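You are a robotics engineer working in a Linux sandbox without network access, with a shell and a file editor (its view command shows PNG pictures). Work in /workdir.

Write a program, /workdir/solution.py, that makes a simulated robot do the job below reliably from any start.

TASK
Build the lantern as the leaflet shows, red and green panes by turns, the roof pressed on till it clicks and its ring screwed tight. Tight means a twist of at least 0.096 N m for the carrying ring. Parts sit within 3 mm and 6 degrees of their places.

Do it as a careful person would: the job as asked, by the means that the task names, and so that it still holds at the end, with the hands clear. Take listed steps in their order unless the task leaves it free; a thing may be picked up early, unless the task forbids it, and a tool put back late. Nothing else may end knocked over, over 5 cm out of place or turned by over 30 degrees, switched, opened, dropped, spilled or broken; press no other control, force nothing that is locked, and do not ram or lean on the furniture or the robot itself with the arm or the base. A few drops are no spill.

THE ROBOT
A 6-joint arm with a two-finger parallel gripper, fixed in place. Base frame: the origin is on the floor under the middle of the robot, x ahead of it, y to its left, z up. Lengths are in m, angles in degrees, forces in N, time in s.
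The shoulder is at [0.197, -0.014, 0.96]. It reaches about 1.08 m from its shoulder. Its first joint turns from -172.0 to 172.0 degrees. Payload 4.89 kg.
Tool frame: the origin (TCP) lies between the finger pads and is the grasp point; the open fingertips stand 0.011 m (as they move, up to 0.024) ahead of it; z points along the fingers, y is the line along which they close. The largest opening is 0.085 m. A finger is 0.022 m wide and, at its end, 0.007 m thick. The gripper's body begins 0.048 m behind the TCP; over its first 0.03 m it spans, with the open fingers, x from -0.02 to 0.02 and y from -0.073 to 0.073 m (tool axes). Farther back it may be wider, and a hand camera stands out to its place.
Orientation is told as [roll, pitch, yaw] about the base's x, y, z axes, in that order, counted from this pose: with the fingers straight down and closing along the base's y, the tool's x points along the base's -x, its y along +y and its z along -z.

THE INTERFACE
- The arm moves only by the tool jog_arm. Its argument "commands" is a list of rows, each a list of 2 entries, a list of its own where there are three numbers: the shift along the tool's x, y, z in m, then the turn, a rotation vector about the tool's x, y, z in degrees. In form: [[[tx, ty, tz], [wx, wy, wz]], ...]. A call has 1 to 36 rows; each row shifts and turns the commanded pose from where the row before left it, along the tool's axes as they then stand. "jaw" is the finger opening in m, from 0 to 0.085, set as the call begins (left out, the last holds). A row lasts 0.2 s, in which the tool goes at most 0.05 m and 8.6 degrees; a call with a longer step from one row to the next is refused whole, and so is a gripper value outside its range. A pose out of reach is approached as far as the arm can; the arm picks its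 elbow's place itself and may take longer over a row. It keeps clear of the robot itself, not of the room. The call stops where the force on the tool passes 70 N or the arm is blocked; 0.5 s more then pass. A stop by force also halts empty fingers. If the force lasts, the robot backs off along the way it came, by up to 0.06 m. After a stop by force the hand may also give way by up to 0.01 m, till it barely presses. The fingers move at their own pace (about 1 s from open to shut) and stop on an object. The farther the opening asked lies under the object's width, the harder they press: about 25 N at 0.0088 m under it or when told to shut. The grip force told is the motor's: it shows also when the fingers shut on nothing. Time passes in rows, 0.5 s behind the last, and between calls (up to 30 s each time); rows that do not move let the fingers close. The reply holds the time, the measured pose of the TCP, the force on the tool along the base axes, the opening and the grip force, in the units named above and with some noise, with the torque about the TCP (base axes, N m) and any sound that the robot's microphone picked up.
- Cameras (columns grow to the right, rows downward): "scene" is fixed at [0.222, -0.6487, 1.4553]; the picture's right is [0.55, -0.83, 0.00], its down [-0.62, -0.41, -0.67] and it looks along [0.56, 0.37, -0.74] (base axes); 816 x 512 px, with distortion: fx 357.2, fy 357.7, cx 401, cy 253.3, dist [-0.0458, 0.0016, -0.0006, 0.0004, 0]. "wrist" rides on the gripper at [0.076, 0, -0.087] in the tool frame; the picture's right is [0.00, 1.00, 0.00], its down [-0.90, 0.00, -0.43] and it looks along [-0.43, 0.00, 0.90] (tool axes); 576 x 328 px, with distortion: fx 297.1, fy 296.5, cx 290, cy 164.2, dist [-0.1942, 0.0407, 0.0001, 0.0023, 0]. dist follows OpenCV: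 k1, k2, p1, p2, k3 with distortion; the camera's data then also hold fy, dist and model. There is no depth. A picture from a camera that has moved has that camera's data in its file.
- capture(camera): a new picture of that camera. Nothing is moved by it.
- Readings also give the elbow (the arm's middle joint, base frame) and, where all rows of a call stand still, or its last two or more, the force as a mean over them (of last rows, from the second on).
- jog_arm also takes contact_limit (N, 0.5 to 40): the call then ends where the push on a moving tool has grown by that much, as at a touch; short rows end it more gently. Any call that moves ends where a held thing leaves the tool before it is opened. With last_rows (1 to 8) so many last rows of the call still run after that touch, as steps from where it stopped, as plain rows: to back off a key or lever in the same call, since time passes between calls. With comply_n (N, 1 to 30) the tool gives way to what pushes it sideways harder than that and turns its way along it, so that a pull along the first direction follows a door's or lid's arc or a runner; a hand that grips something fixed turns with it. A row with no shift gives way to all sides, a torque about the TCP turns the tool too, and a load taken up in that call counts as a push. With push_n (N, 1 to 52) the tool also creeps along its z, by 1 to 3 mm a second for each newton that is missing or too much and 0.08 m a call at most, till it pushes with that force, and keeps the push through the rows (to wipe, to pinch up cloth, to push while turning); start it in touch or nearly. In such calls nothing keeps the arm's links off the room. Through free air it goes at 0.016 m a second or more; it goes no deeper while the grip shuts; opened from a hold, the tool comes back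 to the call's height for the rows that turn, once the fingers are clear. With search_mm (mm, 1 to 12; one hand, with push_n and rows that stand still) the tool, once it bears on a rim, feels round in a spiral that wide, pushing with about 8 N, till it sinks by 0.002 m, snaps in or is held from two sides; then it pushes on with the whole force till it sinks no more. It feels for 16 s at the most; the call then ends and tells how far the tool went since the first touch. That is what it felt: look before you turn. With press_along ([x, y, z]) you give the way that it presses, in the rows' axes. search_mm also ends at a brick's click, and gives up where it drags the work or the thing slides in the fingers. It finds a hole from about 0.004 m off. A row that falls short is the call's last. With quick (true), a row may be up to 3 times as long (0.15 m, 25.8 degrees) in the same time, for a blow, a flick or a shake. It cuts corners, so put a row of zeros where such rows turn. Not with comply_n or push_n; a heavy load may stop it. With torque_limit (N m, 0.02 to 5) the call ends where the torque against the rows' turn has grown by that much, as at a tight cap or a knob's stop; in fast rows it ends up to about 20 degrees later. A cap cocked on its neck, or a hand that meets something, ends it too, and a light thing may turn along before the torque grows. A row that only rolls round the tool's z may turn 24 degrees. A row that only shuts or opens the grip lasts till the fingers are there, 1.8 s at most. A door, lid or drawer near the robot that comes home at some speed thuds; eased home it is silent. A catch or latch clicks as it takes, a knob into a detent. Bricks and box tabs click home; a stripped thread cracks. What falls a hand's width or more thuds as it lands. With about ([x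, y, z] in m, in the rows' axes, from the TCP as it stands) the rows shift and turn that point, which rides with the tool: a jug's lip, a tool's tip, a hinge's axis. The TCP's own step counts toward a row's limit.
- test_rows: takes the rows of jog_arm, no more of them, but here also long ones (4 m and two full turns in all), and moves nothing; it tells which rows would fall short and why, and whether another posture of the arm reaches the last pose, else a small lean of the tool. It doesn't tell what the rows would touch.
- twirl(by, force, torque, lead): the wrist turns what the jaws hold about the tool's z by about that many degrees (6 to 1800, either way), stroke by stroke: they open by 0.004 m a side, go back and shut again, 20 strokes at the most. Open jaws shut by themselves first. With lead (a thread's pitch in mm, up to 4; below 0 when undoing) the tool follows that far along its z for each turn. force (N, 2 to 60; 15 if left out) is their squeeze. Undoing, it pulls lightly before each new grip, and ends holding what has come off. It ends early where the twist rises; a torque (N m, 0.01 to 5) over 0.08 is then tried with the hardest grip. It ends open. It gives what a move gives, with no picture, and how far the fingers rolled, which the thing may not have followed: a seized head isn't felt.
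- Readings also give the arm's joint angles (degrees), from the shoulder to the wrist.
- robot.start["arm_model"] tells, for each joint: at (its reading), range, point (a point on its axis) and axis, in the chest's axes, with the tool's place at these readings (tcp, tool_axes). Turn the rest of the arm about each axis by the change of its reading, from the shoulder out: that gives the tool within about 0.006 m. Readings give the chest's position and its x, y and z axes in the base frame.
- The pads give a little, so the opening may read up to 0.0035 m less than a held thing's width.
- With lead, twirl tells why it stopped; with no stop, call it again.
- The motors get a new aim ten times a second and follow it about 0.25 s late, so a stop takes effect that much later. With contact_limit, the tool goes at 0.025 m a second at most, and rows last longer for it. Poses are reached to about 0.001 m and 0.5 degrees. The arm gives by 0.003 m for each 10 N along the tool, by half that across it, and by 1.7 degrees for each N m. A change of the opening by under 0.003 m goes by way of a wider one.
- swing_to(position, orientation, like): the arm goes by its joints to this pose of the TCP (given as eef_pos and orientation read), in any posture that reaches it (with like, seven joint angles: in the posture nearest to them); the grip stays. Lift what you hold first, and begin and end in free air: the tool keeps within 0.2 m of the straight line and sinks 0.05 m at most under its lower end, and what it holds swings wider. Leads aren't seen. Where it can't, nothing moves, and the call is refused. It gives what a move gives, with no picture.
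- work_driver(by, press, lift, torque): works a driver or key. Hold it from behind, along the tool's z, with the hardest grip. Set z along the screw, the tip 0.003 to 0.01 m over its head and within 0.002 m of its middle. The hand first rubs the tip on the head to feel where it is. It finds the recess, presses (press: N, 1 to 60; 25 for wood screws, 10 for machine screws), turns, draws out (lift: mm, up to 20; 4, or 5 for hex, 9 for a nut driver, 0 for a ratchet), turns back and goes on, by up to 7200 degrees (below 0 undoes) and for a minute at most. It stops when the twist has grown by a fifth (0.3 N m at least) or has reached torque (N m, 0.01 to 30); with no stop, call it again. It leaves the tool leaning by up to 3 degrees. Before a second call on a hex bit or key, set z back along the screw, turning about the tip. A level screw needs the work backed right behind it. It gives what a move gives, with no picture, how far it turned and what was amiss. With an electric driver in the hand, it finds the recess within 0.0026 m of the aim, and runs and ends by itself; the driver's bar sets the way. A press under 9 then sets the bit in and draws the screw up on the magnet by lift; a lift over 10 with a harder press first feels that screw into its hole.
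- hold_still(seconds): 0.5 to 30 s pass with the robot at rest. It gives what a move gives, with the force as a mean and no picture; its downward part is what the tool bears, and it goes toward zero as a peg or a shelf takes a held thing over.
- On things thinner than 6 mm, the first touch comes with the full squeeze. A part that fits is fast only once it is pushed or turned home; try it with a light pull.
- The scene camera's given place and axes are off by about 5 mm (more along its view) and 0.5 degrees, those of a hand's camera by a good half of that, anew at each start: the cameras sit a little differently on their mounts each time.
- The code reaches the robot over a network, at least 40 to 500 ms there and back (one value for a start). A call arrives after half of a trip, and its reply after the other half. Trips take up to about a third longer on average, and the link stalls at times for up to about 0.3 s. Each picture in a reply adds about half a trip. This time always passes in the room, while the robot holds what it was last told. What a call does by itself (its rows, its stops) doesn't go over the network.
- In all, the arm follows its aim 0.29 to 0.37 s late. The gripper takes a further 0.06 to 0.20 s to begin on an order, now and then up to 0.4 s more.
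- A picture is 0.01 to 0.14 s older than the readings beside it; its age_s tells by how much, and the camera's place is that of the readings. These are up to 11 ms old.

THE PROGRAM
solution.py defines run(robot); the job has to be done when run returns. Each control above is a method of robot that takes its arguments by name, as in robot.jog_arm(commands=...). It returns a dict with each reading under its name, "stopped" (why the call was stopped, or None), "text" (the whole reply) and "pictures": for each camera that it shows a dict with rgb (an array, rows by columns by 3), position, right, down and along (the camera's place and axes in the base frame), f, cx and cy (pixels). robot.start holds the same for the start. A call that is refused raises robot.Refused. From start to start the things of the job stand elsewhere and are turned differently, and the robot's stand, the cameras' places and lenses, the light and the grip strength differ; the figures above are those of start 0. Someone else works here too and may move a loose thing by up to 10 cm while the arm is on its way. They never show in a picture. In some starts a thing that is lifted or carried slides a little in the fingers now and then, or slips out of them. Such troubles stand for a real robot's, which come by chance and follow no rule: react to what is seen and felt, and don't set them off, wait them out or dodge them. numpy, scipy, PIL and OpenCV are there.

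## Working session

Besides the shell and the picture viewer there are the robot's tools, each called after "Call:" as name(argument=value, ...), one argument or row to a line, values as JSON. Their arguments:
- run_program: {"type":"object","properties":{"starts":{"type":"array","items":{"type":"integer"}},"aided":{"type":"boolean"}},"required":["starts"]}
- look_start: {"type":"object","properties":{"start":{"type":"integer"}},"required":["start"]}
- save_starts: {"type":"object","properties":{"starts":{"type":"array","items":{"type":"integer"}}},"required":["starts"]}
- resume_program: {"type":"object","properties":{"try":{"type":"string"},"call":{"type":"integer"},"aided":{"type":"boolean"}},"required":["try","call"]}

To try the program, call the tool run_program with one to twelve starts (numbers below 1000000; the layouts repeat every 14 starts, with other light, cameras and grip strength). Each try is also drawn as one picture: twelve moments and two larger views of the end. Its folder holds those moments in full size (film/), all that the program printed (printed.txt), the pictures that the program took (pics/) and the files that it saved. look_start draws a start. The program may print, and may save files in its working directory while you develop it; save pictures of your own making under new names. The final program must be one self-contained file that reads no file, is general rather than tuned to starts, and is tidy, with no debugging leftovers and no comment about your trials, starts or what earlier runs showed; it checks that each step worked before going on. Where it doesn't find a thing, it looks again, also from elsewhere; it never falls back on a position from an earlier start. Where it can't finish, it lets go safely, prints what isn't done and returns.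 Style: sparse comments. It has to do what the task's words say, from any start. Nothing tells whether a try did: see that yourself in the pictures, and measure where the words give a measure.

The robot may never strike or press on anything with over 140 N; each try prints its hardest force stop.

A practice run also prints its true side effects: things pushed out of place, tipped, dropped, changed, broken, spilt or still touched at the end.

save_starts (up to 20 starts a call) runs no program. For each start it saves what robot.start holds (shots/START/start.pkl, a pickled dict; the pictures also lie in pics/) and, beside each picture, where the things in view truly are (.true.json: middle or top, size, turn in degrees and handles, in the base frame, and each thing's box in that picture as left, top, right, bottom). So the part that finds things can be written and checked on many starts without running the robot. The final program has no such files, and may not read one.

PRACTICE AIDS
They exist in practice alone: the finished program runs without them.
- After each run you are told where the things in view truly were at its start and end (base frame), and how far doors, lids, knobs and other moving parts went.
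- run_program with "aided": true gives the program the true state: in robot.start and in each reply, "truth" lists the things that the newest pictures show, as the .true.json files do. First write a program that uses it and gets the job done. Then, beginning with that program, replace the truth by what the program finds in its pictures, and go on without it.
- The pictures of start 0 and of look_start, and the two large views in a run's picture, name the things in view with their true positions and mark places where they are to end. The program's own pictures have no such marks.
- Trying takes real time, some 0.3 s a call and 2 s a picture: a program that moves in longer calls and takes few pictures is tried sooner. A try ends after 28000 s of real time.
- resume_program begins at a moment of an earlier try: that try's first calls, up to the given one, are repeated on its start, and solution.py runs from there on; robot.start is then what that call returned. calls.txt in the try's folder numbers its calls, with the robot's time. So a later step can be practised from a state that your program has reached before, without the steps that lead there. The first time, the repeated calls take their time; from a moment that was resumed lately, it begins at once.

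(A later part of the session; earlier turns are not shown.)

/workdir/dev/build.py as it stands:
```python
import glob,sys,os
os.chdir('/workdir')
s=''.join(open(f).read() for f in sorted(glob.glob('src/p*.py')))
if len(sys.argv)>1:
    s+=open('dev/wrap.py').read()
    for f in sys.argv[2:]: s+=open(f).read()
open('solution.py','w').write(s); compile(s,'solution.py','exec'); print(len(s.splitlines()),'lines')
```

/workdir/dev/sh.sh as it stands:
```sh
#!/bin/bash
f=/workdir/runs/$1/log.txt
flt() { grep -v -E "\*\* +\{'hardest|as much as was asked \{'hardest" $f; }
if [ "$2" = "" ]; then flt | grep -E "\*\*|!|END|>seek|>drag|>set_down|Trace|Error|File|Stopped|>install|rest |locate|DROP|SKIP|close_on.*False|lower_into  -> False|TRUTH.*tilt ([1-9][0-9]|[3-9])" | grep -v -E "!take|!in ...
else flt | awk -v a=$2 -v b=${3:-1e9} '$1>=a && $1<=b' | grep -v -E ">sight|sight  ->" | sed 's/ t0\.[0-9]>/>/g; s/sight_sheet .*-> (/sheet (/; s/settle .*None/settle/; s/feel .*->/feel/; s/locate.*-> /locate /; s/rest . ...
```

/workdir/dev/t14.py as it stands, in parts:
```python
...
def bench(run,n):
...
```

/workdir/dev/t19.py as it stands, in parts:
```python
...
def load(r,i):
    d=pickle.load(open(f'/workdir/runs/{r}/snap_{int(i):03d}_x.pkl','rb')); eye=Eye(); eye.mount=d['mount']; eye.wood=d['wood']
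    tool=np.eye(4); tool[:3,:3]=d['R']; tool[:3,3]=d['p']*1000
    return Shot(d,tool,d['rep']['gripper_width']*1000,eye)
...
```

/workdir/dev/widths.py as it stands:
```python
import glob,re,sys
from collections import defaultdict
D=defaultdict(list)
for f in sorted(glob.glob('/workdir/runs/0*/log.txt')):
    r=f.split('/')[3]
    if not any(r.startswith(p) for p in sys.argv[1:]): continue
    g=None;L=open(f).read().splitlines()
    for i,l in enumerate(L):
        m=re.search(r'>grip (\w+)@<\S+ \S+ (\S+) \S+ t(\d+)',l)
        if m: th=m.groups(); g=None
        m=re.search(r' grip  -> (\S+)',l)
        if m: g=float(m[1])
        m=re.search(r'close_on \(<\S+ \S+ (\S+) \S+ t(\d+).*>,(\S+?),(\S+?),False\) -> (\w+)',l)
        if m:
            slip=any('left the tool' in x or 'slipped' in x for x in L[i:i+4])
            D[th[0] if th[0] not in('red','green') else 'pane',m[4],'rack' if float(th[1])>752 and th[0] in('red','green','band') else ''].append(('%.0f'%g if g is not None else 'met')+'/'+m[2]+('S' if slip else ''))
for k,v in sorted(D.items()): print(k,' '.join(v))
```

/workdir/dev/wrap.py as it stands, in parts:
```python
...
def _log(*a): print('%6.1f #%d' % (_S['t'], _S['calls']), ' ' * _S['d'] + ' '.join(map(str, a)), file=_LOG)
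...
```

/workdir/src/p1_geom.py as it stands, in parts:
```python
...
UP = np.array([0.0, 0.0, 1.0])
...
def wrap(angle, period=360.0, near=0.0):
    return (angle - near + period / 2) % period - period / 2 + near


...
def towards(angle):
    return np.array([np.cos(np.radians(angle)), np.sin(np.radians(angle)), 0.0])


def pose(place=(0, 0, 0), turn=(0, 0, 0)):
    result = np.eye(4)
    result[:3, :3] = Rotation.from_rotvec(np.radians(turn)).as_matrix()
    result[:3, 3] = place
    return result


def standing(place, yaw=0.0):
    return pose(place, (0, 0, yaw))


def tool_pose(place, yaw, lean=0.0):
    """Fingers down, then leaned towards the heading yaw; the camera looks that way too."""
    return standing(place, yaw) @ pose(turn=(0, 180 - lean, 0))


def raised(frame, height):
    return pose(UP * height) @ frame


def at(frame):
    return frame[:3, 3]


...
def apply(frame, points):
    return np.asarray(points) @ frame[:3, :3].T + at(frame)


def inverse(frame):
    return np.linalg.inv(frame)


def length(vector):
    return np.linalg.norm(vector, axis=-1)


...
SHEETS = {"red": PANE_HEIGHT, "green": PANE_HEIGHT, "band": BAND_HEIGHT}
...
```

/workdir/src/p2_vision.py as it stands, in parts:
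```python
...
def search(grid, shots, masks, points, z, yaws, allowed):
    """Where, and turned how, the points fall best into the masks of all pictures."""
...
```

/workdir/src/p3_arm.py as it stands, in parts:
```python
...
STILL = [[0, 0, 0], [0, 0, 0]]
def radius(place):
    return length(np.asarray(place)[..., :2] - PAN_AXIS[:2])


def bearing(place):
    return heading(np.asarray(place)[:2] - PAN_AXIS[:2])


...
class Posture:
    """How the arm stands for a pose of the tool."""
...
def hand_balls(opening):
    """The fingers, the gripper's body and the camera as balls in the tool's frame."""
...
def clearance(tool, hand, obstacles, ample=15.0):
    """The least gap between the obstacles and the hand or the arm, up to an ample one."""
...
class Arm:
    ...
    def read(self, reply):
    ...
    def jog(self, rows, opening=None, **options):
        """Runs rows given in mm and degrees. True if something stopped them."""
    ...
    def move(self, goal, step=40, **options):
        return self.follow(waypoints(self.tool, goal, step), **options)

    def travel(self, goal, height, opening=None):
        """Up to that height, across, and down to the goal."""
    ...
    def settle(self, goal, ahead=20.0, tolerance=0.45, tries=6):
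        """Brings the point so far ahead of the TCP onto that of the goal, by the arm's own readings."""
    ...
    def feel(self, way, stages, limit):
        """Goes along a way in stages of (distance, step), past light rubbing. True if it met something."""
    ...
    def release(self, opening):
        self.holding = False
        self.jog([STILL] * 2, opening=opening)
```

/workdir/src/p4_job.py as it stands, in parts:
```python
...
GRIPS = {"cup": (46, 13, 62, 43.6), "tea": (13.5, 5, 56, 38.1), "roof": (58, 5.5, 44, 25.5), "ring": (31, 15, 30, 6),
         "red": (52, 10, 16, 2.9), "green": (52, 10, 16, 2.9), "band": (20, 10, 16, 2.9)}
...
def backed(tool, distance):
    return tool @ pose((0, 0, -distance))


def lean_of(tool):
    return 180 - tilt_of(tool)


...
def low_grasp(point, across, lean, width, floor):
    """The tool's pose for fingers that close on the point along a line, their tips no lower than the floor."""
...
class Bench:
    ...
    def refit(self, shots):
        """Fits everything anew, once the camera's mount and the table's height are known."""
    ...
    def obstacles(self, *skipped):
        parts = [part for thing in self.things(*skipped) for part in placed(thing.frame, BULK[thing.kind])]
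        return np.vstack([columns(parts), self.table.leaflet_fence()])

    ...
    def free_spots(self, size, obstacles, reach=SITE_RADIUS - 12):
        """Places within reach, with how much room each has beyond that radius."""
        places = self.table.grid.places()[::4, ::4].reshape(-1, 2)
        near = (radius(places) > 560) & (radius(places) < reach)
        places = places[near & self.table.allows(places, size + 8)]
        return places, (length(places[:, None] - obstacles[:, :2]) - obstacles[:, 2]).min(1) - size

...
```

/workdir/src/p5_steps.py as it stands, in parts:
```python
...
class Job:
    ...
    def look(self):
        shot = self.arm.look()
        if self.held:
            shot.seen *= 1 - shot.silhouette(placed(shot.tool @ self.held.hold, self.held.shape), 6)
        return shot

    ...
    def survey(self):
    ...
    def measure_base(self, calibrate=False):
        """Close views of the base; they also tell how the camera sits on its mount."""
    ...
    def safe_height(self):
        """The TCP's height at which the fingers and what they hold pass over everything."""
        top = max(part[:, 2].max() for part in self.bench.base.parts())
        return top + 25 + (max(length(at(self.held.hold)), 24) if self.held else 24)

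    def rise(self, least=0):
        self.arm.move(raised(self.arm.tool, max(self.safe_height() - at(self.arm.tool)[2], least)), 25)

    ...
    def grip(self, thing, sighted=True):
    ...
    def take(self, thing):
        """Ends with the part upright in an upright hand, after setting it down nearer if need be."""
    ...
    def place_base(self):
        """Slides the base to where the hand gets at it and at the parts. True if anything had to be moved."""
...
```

```bash
cd /workdir && python3 dev/dsum.py 028 | cut -c1-190; python3 dev/widths.py 028; cat > dev/t22.py <<'E'
import glob,re,sys,pickle,numpy as np
for f in sorted(glob.glob(f'/workdir/runs/{sys.argv[1]}*/log.txt')):
    L=open(f).read().splitlines(); r=f.split('/')[3]; out=[]
    for i,l in enumerate(L):
        m=re.search(r'PRE <(\S+) (\S+) (\S+) y\S+ t(\S+)> <(\S+) (\S+) (\S+) y(\S+) t(\S+)>',l)
        if m and float(m[4])<10:
            ns=[int(x.split()[-1]) for x in L[i:i+40] if ' snap ' in x][:2]; p=np.array([float(m[1]),float(m[2])]); o=[]
            for n in ns:
                T=pickle.load(open(f'/workdir/runs/{r}/snap_{n:03d}_x.pkl','rb'))['rep'].get('truth') or []
                T=[t for t in T if ('pane' in t['name'] or 'band' in t['name']) and np.hypot(*(np.array(t['centre'][:2])*1000-p))<45]
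                o.append(str(T[0]['tilt']) if T else '?'); k=T[0]['name'][0] if T else '?'
            out.append(f"{k}:z{float(m[3])-740:.1f} t{m[4]} {'>'.join(o)}")
    print(r[9:],' | '.join(out))
E
python3 dev/t22.py 028
```

```text
56 69.5 green flat746 T:gre741/90 L.88 set T:gre742/90 L.79 set T:gre741/90 unseen L.66 set DONE 
56 536.9 band flat761 L.49 miss L.60 DONE 
56 794.8 green flat742 T:gre741/90 L.86 set T:gre741/90 unseen L.81 set T:gre741/90 miss L.76 set DONE 
57 518.8 green flat747 T:gre741/90 L.70 set T:gre742/90 L.57 set T:gre741/90 miss L.62 set slip T:gre741/90 L.54 set DONE 
57 838.1 green flat746 T:gre741/90 L.73 set T:gre741/90 miss L.72 set DONE 
57 1095.2 band flat760 T:pie758/90 L.78 set T:pie742/90 L.89 miss T:pie741/90 L.81 set T:pie754/180 DONE 
60 380.5 band flat762 T:pie758/90 L.63 FAIL there is no way to grip the 
62 73.1 green flat748 T:gre741/90 L.82 miss T:gre741/90 L.81 set T:gre771/179 DONE 
63 334.3 band flat751 T:pie741/90 L.67 set slip T:pie741/90 L.89 miss T:pie741/90 L.71 miss T:pie741/90 L.72 miss T:pie741/90 L.86 set DONE 
65 873.2 band flat761 T:pie758/90 L.79 set T:pie742/90 L.87 miss T:pie741/90 L.77 miss T:pie741/90 L.87 miss T:pie741/90 L.80 set T:pie754/180 DONE 
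66 223.8 green flat743 T:gre741/90 L.75 set T:gre742/90 L.75 set T:gre741/90 unseen L.86 set T:gre741/90 unseen L.77 set DONE 
68 573.6 band flat763 T:pie758/90 L.77 miss T:pie758/90 L.76 slip miss T:pie758/90 L.71 set T:pie742/90 L.85 set DONE 
68 901.6 green flat742 T:gre741/90 L.69 set slip T:gre741/90 L.71 set T:gre741/90 unseen L.78 set T:gre741/90 unseen L.62 set DONE 
68 1255.2 green flat747 T:gre741/90 L.71 set T:gre742/90 L.79 set slip T:gre741/90 L.72 set DONE 
68 1552.6 band flat763 T:pie758/90 L.71 set slip T:pie741/90 L.78 set T:pie742/90 L.84 set T:pie754/175 T:pie754/180 DONE 
[(('band', 'DONE'), 15), (('band', 'FAIL'), 1), (('green', 'DONE'), 32), (('red', 'DONE'), 8), (('slip', 'DONE'), 1)]
('band', '2.90', 'rack') 0/9
('band', '28.00', '') 28/5
('band', '28.00', 'rack') 28/0 28/0 28/0 28/0 28/0 28/0 28/0S
('band', '53.00', '') 53/0 52/45 53/0 0/0 52/45 53/0 53/35 53/0 53/45 53/45S 0/45 0/45 0/45 53/40 53/0 53/40 53/45 53/0 0/45 0/45 13/45 52/45 53/0 53/45 53/45 53/0 53/35
('band', '53.00', 'rack') 53/45 60/50 0/45 53/0
('pane', '53.00', '') 53/0 53/40 53/45 53/45 52/45 53/45 53/45 53/45 53/45 53/0 52/40 53/0 53/45 53/40 53/0 53/40 53/45S 53/40 53/45 53/45 53/45 53/0 53/40 53/40 53/45 52/45 53/45 0/45 53/45 52/45 53/45 53/40 53/45 53/45 53/45 53/0 53/35 53/45 53/45 53/0 53/35 53/45 53/45 53/45 53/0 53/45 53/0 53/45 53/45 53/45 53/0 53/40 53/35 53/40 53/0 53/40 53/40 53/45 53/45 53/45 53/45 53/0S 53/35 53/45 52/45 53/0 53/35S 53/35 53/45
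56 g:z0.4 t0.1 0>90 | g:z-0.4 t0.2 0>0 | g:z0.0 t0.5 0>90 | g:z0.2 t0.4 0>0 | g:z0.5 t0.1 0>0 | g:z-0.2 t0.1 0>90 | g:z-0.2 t0.4 0>90 | g:z0.0 t0.1 0>0 | p:z0.4 t0.3 0>0 | p:z0.6 t0.2 0>0 | r:z-0.4 t0.3 0>0
57 g:z-0.7 t0.2 0>0 | g:z0.8 t0.4 0>0 | g:z1.1 t0.2 1>90 | g:z-0.3 t0.2 0>0 | g:z-0.4 t0.2 0>90 | g:z-0.4 t0.2 0>0 | p:z0.1 t0.1 0>0 | ?:z0.7 t0.1 180>? | r:z0.8 t0.2 1>0
60 g:z0.9 t0.0 1>0 | g:z-0.9 t0.1 0>0 | g:z0.3 t0.1 0>0 | g:z-0.4 t0.3 0>0 | p:z0.9 t0.4 0>0 | r:z-0.4 t0.1 0>0
62 g:z1.8 t0.2 179>180 | g:z-0.5 t0.2 0>0 | p:z-0.1 t0.4 0>0 | g:z1.0 t0.2 0>0 | g:z-0.5 t0.1 180>180 | ?:z-0.3 t0.2 ?>? | ?:z0.0 t0.1 ?>? | ?:z0.8 t0.2 ?>?
63 g:z0.8 t0.2 0>0 | g:z1.0 t0.0 1>0 | p:z0.7 t0.3 0>0 | g:z0.4 t0.3 0>0 | g:z3.2 t0.1 4>90 | g:z0.4 t0.2 0>0 | p:z-0.3 t0.3 0>0 | p:z0.5 t0.1 0>0 | r:z0.6 t0.2 0>0
65 g:z-0.4 t0.4 0>0 | g:z0.5 t0.1 4>90 | g:z-0.9 t0.2 0>0 | p:z0.2 t0.2 0>0 | g:z-0.5 t0.0 1>0 | g:z-1.9 t0.1 0>0 | p:z-0.1 t0.2 0>0 | p:z0.7 t0.2 180>180 | r:z-0.6 t0.2 0>0
66 g:z0.7 t0.0 0>0 | g:z0.5 t0.1 0>90 | g:z0.4 t0.4 0>90 | g:z-0.1 t0.0 0>0 | g:z0.8 t0.2 0>0 | g:z0.7 t0.2 0>0 | p:z0.4 t0.4 0>0 | p:z1.4 t0.2 0>0 | r:z0.7 t0.0 1>0
68 g:z1.6 t0.2 1>0 | g:z1.2 t0.3 3>90 | g:z1.6 t0.1 1>0 | p:z0.2 t0.1 0>0 | g:z0.2 t0.3 0>90 | g:z0.6 t0.3 0>90 | g:z1.2 t0.1 1>0 | g:z0.3 t0.2 0>0 | p:z2.3 t0.0 0>0 | p:z0.4 t0.2 175>180 | ?:z4.9 t0.2 ?>?
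```

```bash
cd /workdir && cat > dev/t23.py <<'E'
import glob,re,sys,pickle,numpy as np
for f in sorted(glob.glob(f'/workdir/runs/{sys.argv[1]}*/log.txt')):
    L=open(f).read().splitlines(); r=f.split('/')[3]; J={l.split()[1]:l for l in open(f.replace('log','joints'))}; n=0
    for i,l in enumerate(L):
        if ' snap ' in l: n=int(l.split()[-1])
        m=re.search(r' rest (\w+)@.* mid\[ *(\S+) +(\S+) +([\d.]+)',l)
        if m: kind=m[1]; mid=np.array([float(x) for x in m.groups()[1:]]); fr=re.findall(r'y(\S+) t(\S+)>',l)[-1]; nn=n
        if ' grip  -> ' in l: g=l.split()[-1]; j=J.get(l.split()[1],'')
        m=re.search(r'close_on \(<(\S+) (\S+) (\S+) y(\S+) t(\d+).*>,(\S+?),(53.00),False\) -> (\w+)',l)
        if m and (kind=='band' or m[8]=='False') and int(m[5])>20:
            T=[t for k in range(nn-3,nn+1) for t in pickle.load(open(f'/workdir/runs/{r}/snap_{k:03d}_x.pkl','rb'))['rep'].get('truth') or []]
            t=min(T,key=lambda t:np.linalg.norm(np.array(t['centre'])*1000-mid))
            print(r[9:],l.split()[0],kind,'err',np.round(mid-np.array(t['centre'])*1000,1),'t',fr[1],'lean',m[5],'open',m[6][:2],'z plan',m[3],'is',j.split()[4],'w',g,re.search(r'F\[.*?\]',j)[0])
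E
python3 dev/t23.py 028; N=12 dev/sh.sh 028_start60 380 440 | grep -E "rest|TRUTH|FAIL|>grip"; tail -5 runs/028_start62/log.txt | cut -c1-150
```

```text
56 1226.9 band err [-0.1  0.1  0.7] t 90.0 lean 45 open 71 z plan 762.1 is 762.3 w 52.50 F[0.52, -0.66, 1.99]
57 1265.4 band err [ 0.6 -0.4  0.5] t 90.0 lean 45 open 71 z plan 761.9 is 762.5 w 52.40 F[-1.41, 0.86, 3.34]
60 766.0 band err [ 1.4 -1.  -0. ] t 90.0 lean 45 open 71 z plan 778.4 is 779.3 w 52.70 F[-0.68, 0.96, 3.57]
62 121.8 green err [-0.5  0.2  0.4] t 90.0 lean 45 open 71 z plan 761.8 is 764.5 w 0.00 F[-0.21, 1.25, 5.69]
62 487.5 band err [-0.4 -0.4  0.4] t 90.0 lean 35 open 71 z plan 762.6 is 763.0 w 52.80 F[-0.16, 0.38, 3.57]
 390.2 #165 TRUTH pierced band [ 479. -394. 758.] yaw -45.0 tilt 90
 405.8 #172 rest band@<464.9 -406.2 754.4 y-225.1 t90.0> mid[ 474.83 -396.37 754.43]
 405.8 #172 >grip band@<464.9 -406.2 754.4 y-225.1 t90.0>
1196.4 #501   sight_sheet <480.3 -467.4 756.9 y-45.1 t0.4>,62.00,red -> (<480.7 -467.8 757.4 y-45.1 t0.4>,1.00) d[0.6 0.  0.5]
1201.5 #502   ** stopped in row 3: it sank and bears again, or is held from two sides {'the tool went since the first touch': [0.0015, 0.0011, -0.009]
1201.5 #502  lower_into  -> True 
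1203.7 #503  let_go  -> None F[ 0.16 -0.01  0.12]
1205.6 #504 END real 974 s, cpu 44 mount [-3.41 -0.48  0.39]Traceback (most recent call last):
  File "/workdir/dev/t23.py", line 12, in <module>
    t=min(T,key=lambda t:np.linalg.norm(np.array(t['centre'])*1000-mid))
ValueError: min() iterable argument is empty
```

```bash
cd /workdir && sed -i 's/            t=min(T,key/            if not T: continue\n            t=min(T,key/' dev/t23.py && python3 dev/t23.py 028 | tail -n +6; for a in "63 380 560" "65 990 1100"; do set -- $a; N=200 dev/sh.sh 028_start$1 $2 $3 | grep -E "TRUTH pier|close_on" | cut -c1-100; done
```

```text
63 378.3 band err [-0.9 -0.1  1.5] t 85.7 lean 45 open 71 z plan 761.9 is 762.4 w 52.60 F[0.98, -0.87, 3.2]
63 438.4 band err [-0.7 -0.3  0.3] t 90.0 lean 45 open 71 z plan 761.7 is 764.7 w 0.00 F[-1.81, 1.45, 7.04]
63 485.7 band err [-1.3 -0.2  0.3] t 90.0 lean 45 open 71 z plan 761.7 is 764.6 w 0.10 F[-1.14, 1.87, 6.72]
63 532.9 band err [-0.   0.2  0.3] t 90.0 lean 45 open 71 z plan 761.7 is 764.5 w 0.20 F[-2.0, 1.14, 7.34]
63 566.2 band err [-0.4  0.1  0.3] t 90.0 lean 40 open 71 z plan 762.2 is 763.0 w 52.90 F[-0.46, -0.59, 3.09]
63 1139.2 band err [-0.4 -0.   0.3] t 90.0 lean 40 open 71 z plan 762.2 is 762.8 w 52.80 F[-0.48, 0.22, 3.13]
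65 419.7 band err [ 1.  -0.3  0.5] t 90.0 lean 45 open 71 z plan 762.0 is 762.3 w 52.60 F[-0.39, 0.44, 2.88]
65 971.9 band err [ 0.8 -0.3  0.5] t 90.0 lean 45 open 71 z plan 762.0 is 764.5 w 0.10 F[1.17, 2.96, 8.21]
65 1020.6 band err [ 1.3 -0.4  0.5] t 90.0 lean 45 open 71 z plan 762.0 is 764.7 w 0.20 F[-0.92, -0.24, 4.64]
65 1062.3 band err [ 1.  -0.2  0.5] t 90.0 lean 45 open 71 z plan 762.0 is 764.9 w 13.40 F[-0.89, -0.25, 5.03]
65 1100.4 band err [ 1.1 -0.   0.5] t 90.0 lean 45 open 71 z plan 762.0 is 762.3 w 52.10 F[-0.8, -0.36, 3.45]
66 1074.1 band err [-0.6  1.1  0.4] t 90.0 lean 45 open 71 z plan 761.8 is 762.4 w 53.10 F[0.03, -0.1, 2.21]
68 629.5 band err [-0.9 -0.8 -1.1] t 90.0 lean 50 open 71 z plan 776.7 is 775.6 w 59.70 F[-6.1, 11.06, 4.64]
68 683.1 band err [ 0.5 -0.6  2.4] t 90.0 lean 45 open 71 z plan 780.8 is 781.7 w 0.10 F[-0.17, -0.28, 0.83]
68 811.0 band err [-0.4  0.  -0.1] t 90.0 lean 45 open 71 z plan 761.3 is 762.2 w 52.90 F[-0.75, 0.38, 3.52]
68 1736.1 band err [-0.3  0.4 -0.1] t 90.0 lean 35 open 71 z plan 762.1 is 763.1 w 52.70 F[-0.47, 0.52, 4.53]
 394.4 #182 TRUTH pierced band [ 286. -694. 741.] yaw -85.0 tilt 90
 438.4 #200 close_on (<264.9 -696.0 761.7 y-175.3 t45.0>,71.00,53.00,False) -> False 
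 443.4 #201 TRUTH pierced band [ 293. -684. 741.] yaw -94.0 tilt 90
 485.7 #218 close_on (<271.3 -682.7 761.7 y-184.4 t45.0>,71.00,53.00,False) -> False 
 489.8 #219 TRUTH pierced band [ 299. -698. 741.] yaw -85.0 tilt 90
 532.9 #237 close_on (<278.6 -699.6 761.7 y-174.9 t45.0>,71.00,53.00,False) -> False 
 536.8 #238 TRUTH pierced band [ 307. -701. 741.] yaw -78.0 tilt 90
1020.6 #481 close_on (<315.5 -670.3 762.0 y-150.9 t45.0>,71.00,53.00,False) -> False 
1025.4 #482 TRUTH pierced band [ 353. -673. 741.] yaw 138.0 tilt 90
1062.3 #498 close_on (<340.3 -688.4 762.0 y-132.1 t45.0>,71.00,53.00,False) -> False 
1067.1 #499 TRUTH pierced band [ 370. -675. 741.] yaw 149.0 tilt 90
```

```bash
cd /workdir && cat > dev/x_var.py <<'E'

# variants of picking up a flat sheet and of letting a stood pane go (aided)
def _build(self):
    overview = self.survey(); self.place_base(); self.measure_base(calibrate=True); self.bench.refit(overview)
    b, arm = self.bench, self.arm; rnd = np.random.default_rng(int(abs(at(b.base.frame)).sum() * 1000))
    for kind, count in (('band', 22), ('green', 26)):
        thing = min((t for t in b.loose if t.kind == kind), key=lambda t: radius(t.place)); H = SHEETS[kind]
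        self.take(thing); self.rise()
        places, room = b.free_spots(60, b.obstacles(thing), 740); k = np.argmax(np.minimum(room, b.table.grid.read(b.table.room, places) - 70)); spot = np.r_[places[k], b.table.z]
        arm.travel(standing(spot + UP * 6, bearing(spot) + 90) @ pose(turn=(14, 0, 0)) @ inverse(thing.hold), self.safe_height())
        self.held = None; arm.release(16); arm.move(raised(arm.tool, 60)); last = spot
        def truth():
            arm.look(); T = [t for t in _S['last'] if t['name'] == {'band': 'pierced band', 'green': 'green glass pane'}[kind]]
            T = [t for t in T if length(np.array(t['centre'][:2]) * 1000 - last[:2]) < 90 and abs(t['centre'][2] * 1000 - 740 - (1.5 if 45 < t['tilt'] < 135 else H / 2)) < 2.5]
            return min(T, key=lambda t: length(np.array(t['centre'][:2]) * 1000 - last[:2])) if T else None
        t = truth()
        for n in range(count):
            if t is None:
                arm.travel(tool_pose(last + UP * 150, bearing(last)), 900); t = truth()
                if t is None: _log('LOST'); break
            c = np.array(t['centre']) * 1000; last = c
            if not 45 < t['tilt'] < 135:
                d = towards(t['yaw'] + 90); d *= np.sign(d @ (spot - c) + 1e-6)
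                y = wrap(t['yaw'], 180, bearing(c)); p = np.r_[c[:2], 740 + H + 24 - 8] - d * 22
                arm.travel(tool_pose(p, y), 740 + H + 45, 0); arm.move(pose(d * (22 + H * .25)) @ arm.tool, 10); arm.move(raised(arm.tool, 70)); t = truth()
                if t is None or not 45 < t['tilt'] < 135: continue
                c = np.array(t['centre']) * 1000; last = c
            lean, pick, free = rnd.choice([35, 45]), rnd.choice(['sink', 'level', 'soft']), rnd.choice(['plain', 'ease', 'lift'])
            best = None
            for yaw, side, sign in product((0, 180), (1, -1), (1, -1)):
                F = standing(np.r_[c[:2], b.table.z + 1.5], t['yaw'] + yaw) @ pose(turn=(90, 0, 0)) @ pose(-UP * H / 2)
                tool = low_grasp(apply(F, UP * GRIPS[kind][0]), side * F[:3, 0], sign * lean, 53, b.table.z); hold = inverse(tool) @ F
                seat = standing(spot, t['yaw'] + yaw); stood = seat @ inverse(hold)
                if lean_of(stood) < 58 and all(Posture(x).possible for x in (tool, backed(tool, 45), stood)):
                    room = min(clearance(x, hand_balls(71), b.obstacles(thing)) for x in (tool, backed(tool, 45), stood, backed(stood, 45)))
                    score = min(room, 8) + rnd.random()
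                    if best is None or score > best[0]: best = score, tool, hold, stood
            if best is None or best[0] < 3: _log('NOWAY'); break
            _, tool, hold, stood = best; res = 'ok'; top = 'x'
            arm.travel(backed(tool, 25), 830, 71); arm.settle(backed(tool, 8), tolerance=.6, tries=2); arm.settle(raised(tool, 0 if pick == 'level' else -1.5), tolerance=.7, tries=2)
            if pick == 'soft': arm.jog([STILL] * 2, opening=55); arm.jog([STILL] * 2, opening=48.5); w = arm.opening
            else: w = arm.grip()
            hold = inverse(arm.tool) @ tool @ hold
            try:
                if abs(w - 53) > 2: res = 'miss'; arm.release(71); arm.move(backed(tool, 45))
                else:
                    arm.holding = w; arm.move(raised(arm.tool, 20), 5); arm.travel(raised(stood, 10), 830); arm.settle(raised(stood, 10), tolerance=1, tries=3); arm.feel(-UP, [(18, 1.5)], 3)
                    last = spot; pre = truth(); f = arm.force; arm.holding = False
                    if free == 'lift': arm.move(raised(arm.tool, 0.7))
                    if free != 'plain': arm.jog([STILL] * 3, opening=w + .2)
                    arm.release(w + 10); arm.move(backed(arm.tool, 45), 10); top = str(pre and pre['tilt'])
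            except Lost: res = 'slip'; arm.release(71); arm.move(backed(arm.tool, 30))
            t = truth()
            _log('VAR', kind, lean, pick, res, free, top, t and t['tilt'], 'cam%+d' % np.sign(stood[2, 0]), '%.1f' % w)
        if t: thing.frame = standing(np.r_[np.array(t['centre'][:2]) * 1000, 740], t['yaw'])
        arm.move(raised(arm.tool, 100))
Job.build = _build
_t0 = _truth
def _truth(ts): _S['last'] = ts
E
python3 dev/build.py dev dev/x_var.py; python3 - <<'E'
import pickle,glob
for r in ('62','68'):
    print(r,[int(f[-9:-6]) for f in sorted(glob.glob(f'/workdir/runs/028_start{r}/snap*')) if not pickle.load(open(f,'rb'))['rep'].get('truth')][:5])
E
```

```text
1858 lines
62 [69, 70, 71, 72, 73]
68 [133, 134, 135, 136, 137]
```

Call:
run_program(
  starts=[56,57,63,65,66,68],
  aided=true,
)

```text
start 56: the program ran to its end; ended at 106 s after 58 calls; force stops 0; side effects: none; picture: runs/029_start56/film.png
truly, at the start (base frame, m): lantern base middle [0.681, -0.349, 0.795], turned -113.0 degrees; red glass pane middle [0.841, -0.035, 0.779], turned -45.0 degrees; red glass pane middle [0.813, -0.064, 0.779], turned -45.0 degrees; green glass pane middle [0.785, -0.092, 0.779], turned -45.0 degrees; red glass pane middle [0.757, -0.12, 0.779], turned -45.0 degrees; green glass pane middle [0.728, -0.148, 0.779], turned -45.0 degrees; green glass pane middle [0.7, -0.177, 0.779], turned -45.0 degrees; pierced band middle [0.46, -0.417, 0.762], turned -45.0 degrees; pierced band middle [0.431, -0.445, 0.762], turned -45.0 degrees; pierced band middle [0.403, -0.474, 0.762], turned -45.0 degrees; pierced band middle [0.375, -0.502, 0.762], turned -45.0 degrees; pierced band middle [0.346, -0.53, 0.762], turned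 -45.0 degrees; pierced band middle [0.318, -0.559, 0.762], turned -45.0 degrees; candle cup middle [0.898, -0.125, 0.765], turned -2.0 degrees; tea light middle [0.859, -0.205, 0.748], turned -41.0 degrees; lantern roof middle [0.6, -0.54, 0.777], turned 127.0 degrees
truly, at the end (base frame, m): lantern base middle [0.681, -0.349, 0.795], turned -113.0 degrees; red glass pane middle [0.841, -0.035, 0.779], turned -45.0 degrees; red glass pane middle [0.813, -0.064, 0.779], turned -45.0 degrees; green glass pane middle [0.785, -0.092, 0.779], turned -45.0 degrees; red glass pane middle [0.757, -0.12, 0.779], turned -45.0 degrees; green glass pane middle [0.728, -0.148, 0.779], turned -45.0 degrees; green glass pane middle [0.462, -0.657, 0.741], turned -148.0 degrees; pierced band middle [0.231, -0.729, 0.741], turned -168.0 degrees; pierced band middle [0.431, -0.445, 0.762], turned -45.0 degrees; pierced band middle [0.403, -0.474, 0.762], turned -45.0 degrees; pierced band middle [0.375, -0.502, 0.762], turned -45.0 degrees; pierced band middle [0.346, -0.53, 0.762], turned -45.0 degrees; pierced band middle [0.318, -0.559, 0.762], turned -45.0 degrees; candle cup middle [0.898, -0.125, 0.765], turned -2.0 degrees; tea light middle [0.859, -0.205, 0.748], turned -41.0 degrees; lantern roof middle [0.6, -0.54, 0.777], turned 127.0 degrees

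start 57: the program ran to its end; ended at 784 s after 390 calls; force stops 0; side effects: none; picture: runs/029_start57/film.png
truly, at the start (base frame, m): lantern base middle [0.838, -0.272, 0.795], turned -133.0 degrees; red glass pane middle [0.983, 0.035, 0.779], turned -45.0 degrees; red glass pane middle [0.955, 0.007, 0.779], turned -45.0 degrees; green glass pane middle [0.926, -0.021, 0.779], turned -45.0 degrees; red glass pane middle [0.898, -0.05, 0.779], turned -45.0 degrees; green glass pane middle [0.87, -0.078, 0.779], turned -45.0 degrees; green glass pane middle [0.841, -0.106, 0.779], turned -45.0 degrees; pierced band middle [0.601, -0.346, 0.762], turned -45.0 degrees; pierced band middle [0.573, -0.375, 0.762], turned -45.0 degrees; pierced band middle [0.544, -0.403, 0.762], turned -45.0 degrees; pierced band middle [0.516, -0.431, 0.762], turned -45.0 degrees; pierced band middle [0.488, -0.46, 0.762], turned -45.0 degrees; pierced band middle [0.46, -0.488, 0.762], turned -45.0 degrees; candle cup middle [1.008, -0.034, 0.765], turned 44.0 degrees; tea light middle [1.064, -0.084, 0.748], turned -134.0 degrees; lantern roof middle [0.722, -0.455, 0.777], turned 28.0 degrees
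truly, at the end (base frame, m):

start 63: the program ran to its end; ended at 97 s after 53 calls; force stops 0; side effects: none; picture: runs/029_start63/film.png
truly, at the start (base frame, m): lantern base middle [0.764, -0.259, 0.795], turned -139.0 degrees; red glass pane middle [0.983, 0.035, 0.779], turned -45.0 degrees; red glass pane middle [0.955, 0.007, 0.779], turned -45.0 degrees; green glass pane middle [0.926, -0.021, 0.779], turned -45.0 degrees; red glass pane middle [0.898, -0.05, 0.779], turned -45.0 degrees; green glass pane middle [0.87, -0.078, 0.779], turned -45.0 degrees; green glass pane middle [0.841, -0.106, 0.779], turned -45.0 degrees; pierced band middle [0.601, -0.346, 0.762], turned -45.0 degrees; pierced band middle [0.573, -0.375, 0.762], turned -45.0 degrees; pierced band middle [0.544, -0.403, 0.762], turned -45.0 degrees; pierced band middle [0.516, -0.431, 0.762], turned -45.0 degrees; pierced band middle [0.488, -0.46, 0.762], turned -45.0 degrees; pierced band middle [0.46, -0.488, 0.762], turned -45.0 degrees; candle cup middle [0.92, -0.24, 0.765], turned -16.0 degrees; tea light middle [1.018, -0.277, 0.748], turned -19.0 degrees; lantern roof middle [0.726, -0.53, 0.777], turned 107.0 degrees
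truly, at the end (base frame, m): lantern base middle [0.764, -0.259, 0.795], turned -139.0 degrees; red glass pane middle [0.983, 0.035, 0.779], turned -45.0 degrees; red glass pane middle [0.955, 0.007, 0.779], turned -45.0 degrees; green glass pane middle [0.926, -0.021, 0.779], turned -45.0 degrees; red glass pane middle [0.898, -0.05, 0.779], turned -45.0 degrees; green glass pane middle [0.87, -0.078, 0.779], turned -45.0 degrees; green glass pane middle [0.842, -0.107, 0.779], turned -45.0 degrees; pierced band middle [0.601, -0.346, 0.762], turned -45.0 degrees; pierced band middle [0.573, -0.375, 0.762], turned -45.0 degrees; pierced band middle [0.544, -0.403, 0.762], turned -45.0 degrees; pierced band middle [0.488, -0.46, 0.762], turned -45.0 degrees; pierced band middle [0.46, -0.488, 0.762], turned -45.0 degrees; candle cup middle [0.92, -0.24, 0.765], turned -16.0 degrees; tea light middle [1.018, -0.277, 0.748], turned -19.0 degrees; lantern roof middle [0.726, -0.53, 0.777], turned 107.0 degrees; carrying ring middle [0.588, -0.653, 0.765], turned 67.0 degrees
Stopped: it slipped out of the fingers. Not fitted: candle cup, tea light, red pane, red pane, red pane, green pane, green pane, green pane, pierced band, pierced band, pierced band, pierced band, pierced band, pierced band, roof, carrying ring.

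start 65: the program ran to its end; ended at 394 s after 239 calls; force stops 0; side effects: none; picture: runs/029_start65/film.png
truly, at the start (base frame, m): lantern base middle [0.748, -0.218, 0.795], turned 151.0 degrees; red glass pane middle [1.018, 0.071, 0.779], turned -45.0 degrees; red glass pane middle [0.99, 0.042, 0.779], turned -45.0 degrees; green glass pane middle [0.962, 0.014, 0.779], turned -45.0 degrees; red glass pane middle [0.933, -0.014, 0.779], turned -45.0 degrees; green glass pane middle [0.905, -0.042, 0.779], turned -45.0 degrees; green glass pane middle [0.877, -0.071, 0.779], turned -45.0 degrees; pierced band middle [0.636, -0.311, 0.762], turned -45.0 degrees; pierced band middle [0.608, -0.339, 0.762], turned -45.0 degrees; pierced band middle [0.58, -0.368, 0.762], turned -45.0 degrees; pierced band middle [0.552, -0.396, 0.762], turned -45.0 degrees; pierced band middle [0.523, -0.424, 0.762], turned -45.0 degrees; pierced band middle [0.495, -0.453, 0.762], turned -45.0 degrees; candle cup middle [0.896, -0.425, 0.765], turned -104.0 degrees; tea light middle [0.911, -0.247, 0.748], turned 19.0 degrees; lantern roof middle [0.711, -0.488, 0.777], turned -150.0 degrees
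truly, at the end (base frame, m):

start 66: the program ran to its end; ended at 131 s after 70 calls; force stops 0; side effects: none; picture: runs/029_start66/film.png
truly, at the start (base frame, m): lantern base middle [0.618, -0.238, 0.795], turned -33.0 degrees; red glass pane middle [0.841, -0.035, 0.779], turned -45.0 degrees; red glass pane middle [0.813, -0.064, 0.779], turned -45.0 degrees; green glass pane middle [0.785, -0.092, 0.779], turned -45.0 degrees; red glass pane middle [0.757, -0.12, 0.779], turned -45.0 degrees; green glass pane middle [0.728, -0.148, 0.779], turned -45.0 degrees; green glass pane middle [0.7, -0.177, 0.779], turned -45.0 degrees; pierced band middle [0.46, -0.417, 0.762], turned -45.0 degrees; pierced band middle [0.431, -0.445, 0.762], turned -45.0 degrees; pierced band middle [0.403, -0.474, 0.762], turned -45.0 degrees; pierced band middle [0.375, -0.502, 0.762], turned -45.0 degrees; pierced band middle [0.346, -0.53, 0.762], turned -45.0 degrees; pierced band middle [0.318, -0.559, 0.762], turned -45.0 degrees; candle cup middle [0.883, -0.182, 0.765], turned 113.0 degrees; tea light middle [0.802, 0.014, 0.748], turned -141.0 degrees; lantern roof middle [0.598, -0.537, 0.777], turned 167.0 degrees
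truly, at the end (base frame, m): lantern base middle [0.603, -0.256, 0.795], turned -39.0 degrees; red glass pane middle [0.841, -0.035, 0.779], turned -45.0 degrees; red glass pane middle [0.813, -0.064, 0.779], turned -45.0 degrees; green glass pane middle [0.785, -0.092, 0.779], turned -45.0 degrees; red glass pane middle [0.757, -0.12, 0.779], turned -45.0 degrees; green glass pane middle [0.728, -0.148, 0.779], turned -45.0 degrees; green glass pane middle [0.712, -0.416, 0.741], turned -123.0 degrees; pierced band middle [0.431, -0.445, 0.762], turned -45.0 degrees; pierced band middle [0.403, -0.474, 0.762], turned -45.0 degrees; pierced band middle [0.375, -0.502, 0.762], turned -45.0 degrees; pierced band middle [0.346, -0.53, 0.762], turned -45.0 degrees; pierced band middle [0.318, -0.559, 0.762], turned -45.0 degrees; candle cup middle [0.883, -0.182, 0.765], turned 113.0 degrees; tea light middle [0.802, 0.014, 0.748], turned -141.0 degrees; lantern roof middle [0.598, -0.537, 0.777], turned 167.0 degrees; carrying ring middle [0.421, -0.659, 0.765], turned -92.0 degrees

start 68: the program ran to its end; ended at 512 s after 241 calls; force stops 0; side effects: none; picture: runs/029_start68/film.png
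truly, at the start (base frame, m): lantern base middle [0.75, -0.146, 0.795], turned 3.0 degrees; red glass pane middle [1.018, 0.071, 0.779], turned -45.0 degrees; red glass pane middle [0.99, 0.042, 0.779], turned -45.0 degrees; green glass pane middle [0.962, 0.014, 0.779], turned -45.0 degrees; red glass pane middle [0.933, -0.014, 0.779], turned -45.0 degrees; green glass pane middle [0.905, -0.042, 0.779], turned -45.0 degrees; green glass pane middle [0.877, -0.071, 0.779], turned -45.0 degrees; pierced band middle [0.636, -0.311, 0.762], turned -45.0 degrees; pierced band middle [0.608, -0.339, 0.762], turned -45.0 degrees; pierced band middle [0.58, -0.368, 0.762], turned -45.0 degrees; pierced band middle [0.552, -0.396, 0.762], turned -45.0 degrees; pierced band middle [0.523, -0.424, 0.762], turned -45.0 degrees; pierced band middle [0.495, -0.453, 0.762], turned -45.0 degrees; candle cup middle [0.929, -0.266, 0.765], turned 127.0 degrees; tea light middle [0.95, -0.158, 0.748], turned -144.0 degrees; lantern roof middle [0.693, -0.456, 0.777], turned 123.0 degrees
truly, at the end (base frame, m):
```

```bash
cd /workdir && for r in 56 57 63 65 66 68; do echo "== $r: $(grep -E "VAR|LOST|NOWAY" runs/029_start$r/log.txt | awk '{$1="";$2="";$3=($3=="VAR"?"":$3); print}' | tr -s ' ' | tr '\n' ';' | cut -c1-1500)"; done; python3 - <<'E'
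import pickle,glob
for r in ('57','65','68'):
    fs=sorted(glob.glob(f'/workdir/runs/029_start{r}/snap*')); D=[pickle.load(open(f,'rb'))['rep'] for f in fs]
    k=[i for i,d in enumerate(D) if not d.get('truth')]; print(r,k[:3],len(fs), [D[i]['time'] for i in k[:1]], D[k[0]].get('truth'), D[k[0]]['text'][-200:])
E
```

```text
== 56:  NOWAY; NOWAY;
== 57:  NOWAY; green 35 sink ok lift 179 180 cam+1 52.7; green 45 sink ok lift 0 90 cam+1 53.0; green 45 level ok lift 180 90 cam+1 52.6; green 35 level ok lift 0 0 cam+1 52.7; green 45 sink ok plain 179 180 cam+1 53.0; green 35 soft ok lift 0 90 cam+1 52.9; green 35 level ok lift 180 90 cam-1 52.7; green 45 sink ok lift 1 0 cam-1 52.8; green 45 soft ok lift 179 90 cam+1 53.0; green 35 soft ok lift 0 90 cam-1 52.9; green 35 soft ok plain 180 180 cam+1 52.7; green 45 soft ok lift 0 0 cam+1 53.0; green 35 sink ok plain 179 180 cam+1 52.7; green 35 level ok ease 4 90 cam-1 52.6; green 35 soft ok plain 1 0 cam+1 52.8; green 35 sink ok lift 0 90 cam+1 53.0; green 45 sink ok lift 179 90 cam+1 52.7; green 45 soft ok plain 0 0 cam-1 52.8; green 35 soft ok plain 180 None cam-1 52.9; LOST;
== 63:  NOWAY;
== 65:  NOWAY; green 35 soft slip ease x 90 cam+1 52.8; green 45 soft ok ease 179 180 cam+1 52.8; green 45 soft slip ease x 90 cam+1 52.6; green 35 sink ok ease 180 90 cam-1 52.8; green 45 level ok lift 0 0 cam-1 52.7; green 35 soft ok plain 1 0 cam+1 52.9; green 35 sink ok plain 0 90 cam-1 53.0; green 45 level ok ease 0 0 cam+1 52.7; green 45 sink ok plain 179 180 cam+1 52.9; green 35 soft ok plain 180 90 cam-1 52.9; green 35 level ok ease 179 None cam+1 52.5; LOST;
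== 66:  NOWAY; NOWAY;
== 68:  NOWAY; green 45 sink ok plain 179 180 cam+1 52.5; green 35 sink ok ease 180 180 cam+1 52.8; green 45 soft ok plain 0 0 cam+1 52.8; green 35 soft ok ease 180 180 cam+1 52.8; green 35 soft ok plain 1 0 cam+1 52.9; green 45 level ok plain 180 180 cam+1 52.7; green 35 sink ok lift 179 180 cam+1 52.5; green 35 soft ok lift 0 90 cam+1 52.8; green 35 sink ok lift 180 None cam+1 53.0; LOST;
57 [65, 66] 67 [777.5] [] taken
65 [41, 42] 43 [388.5] [] taken
68 [41, 42] 43 [504.8] [] taken
```

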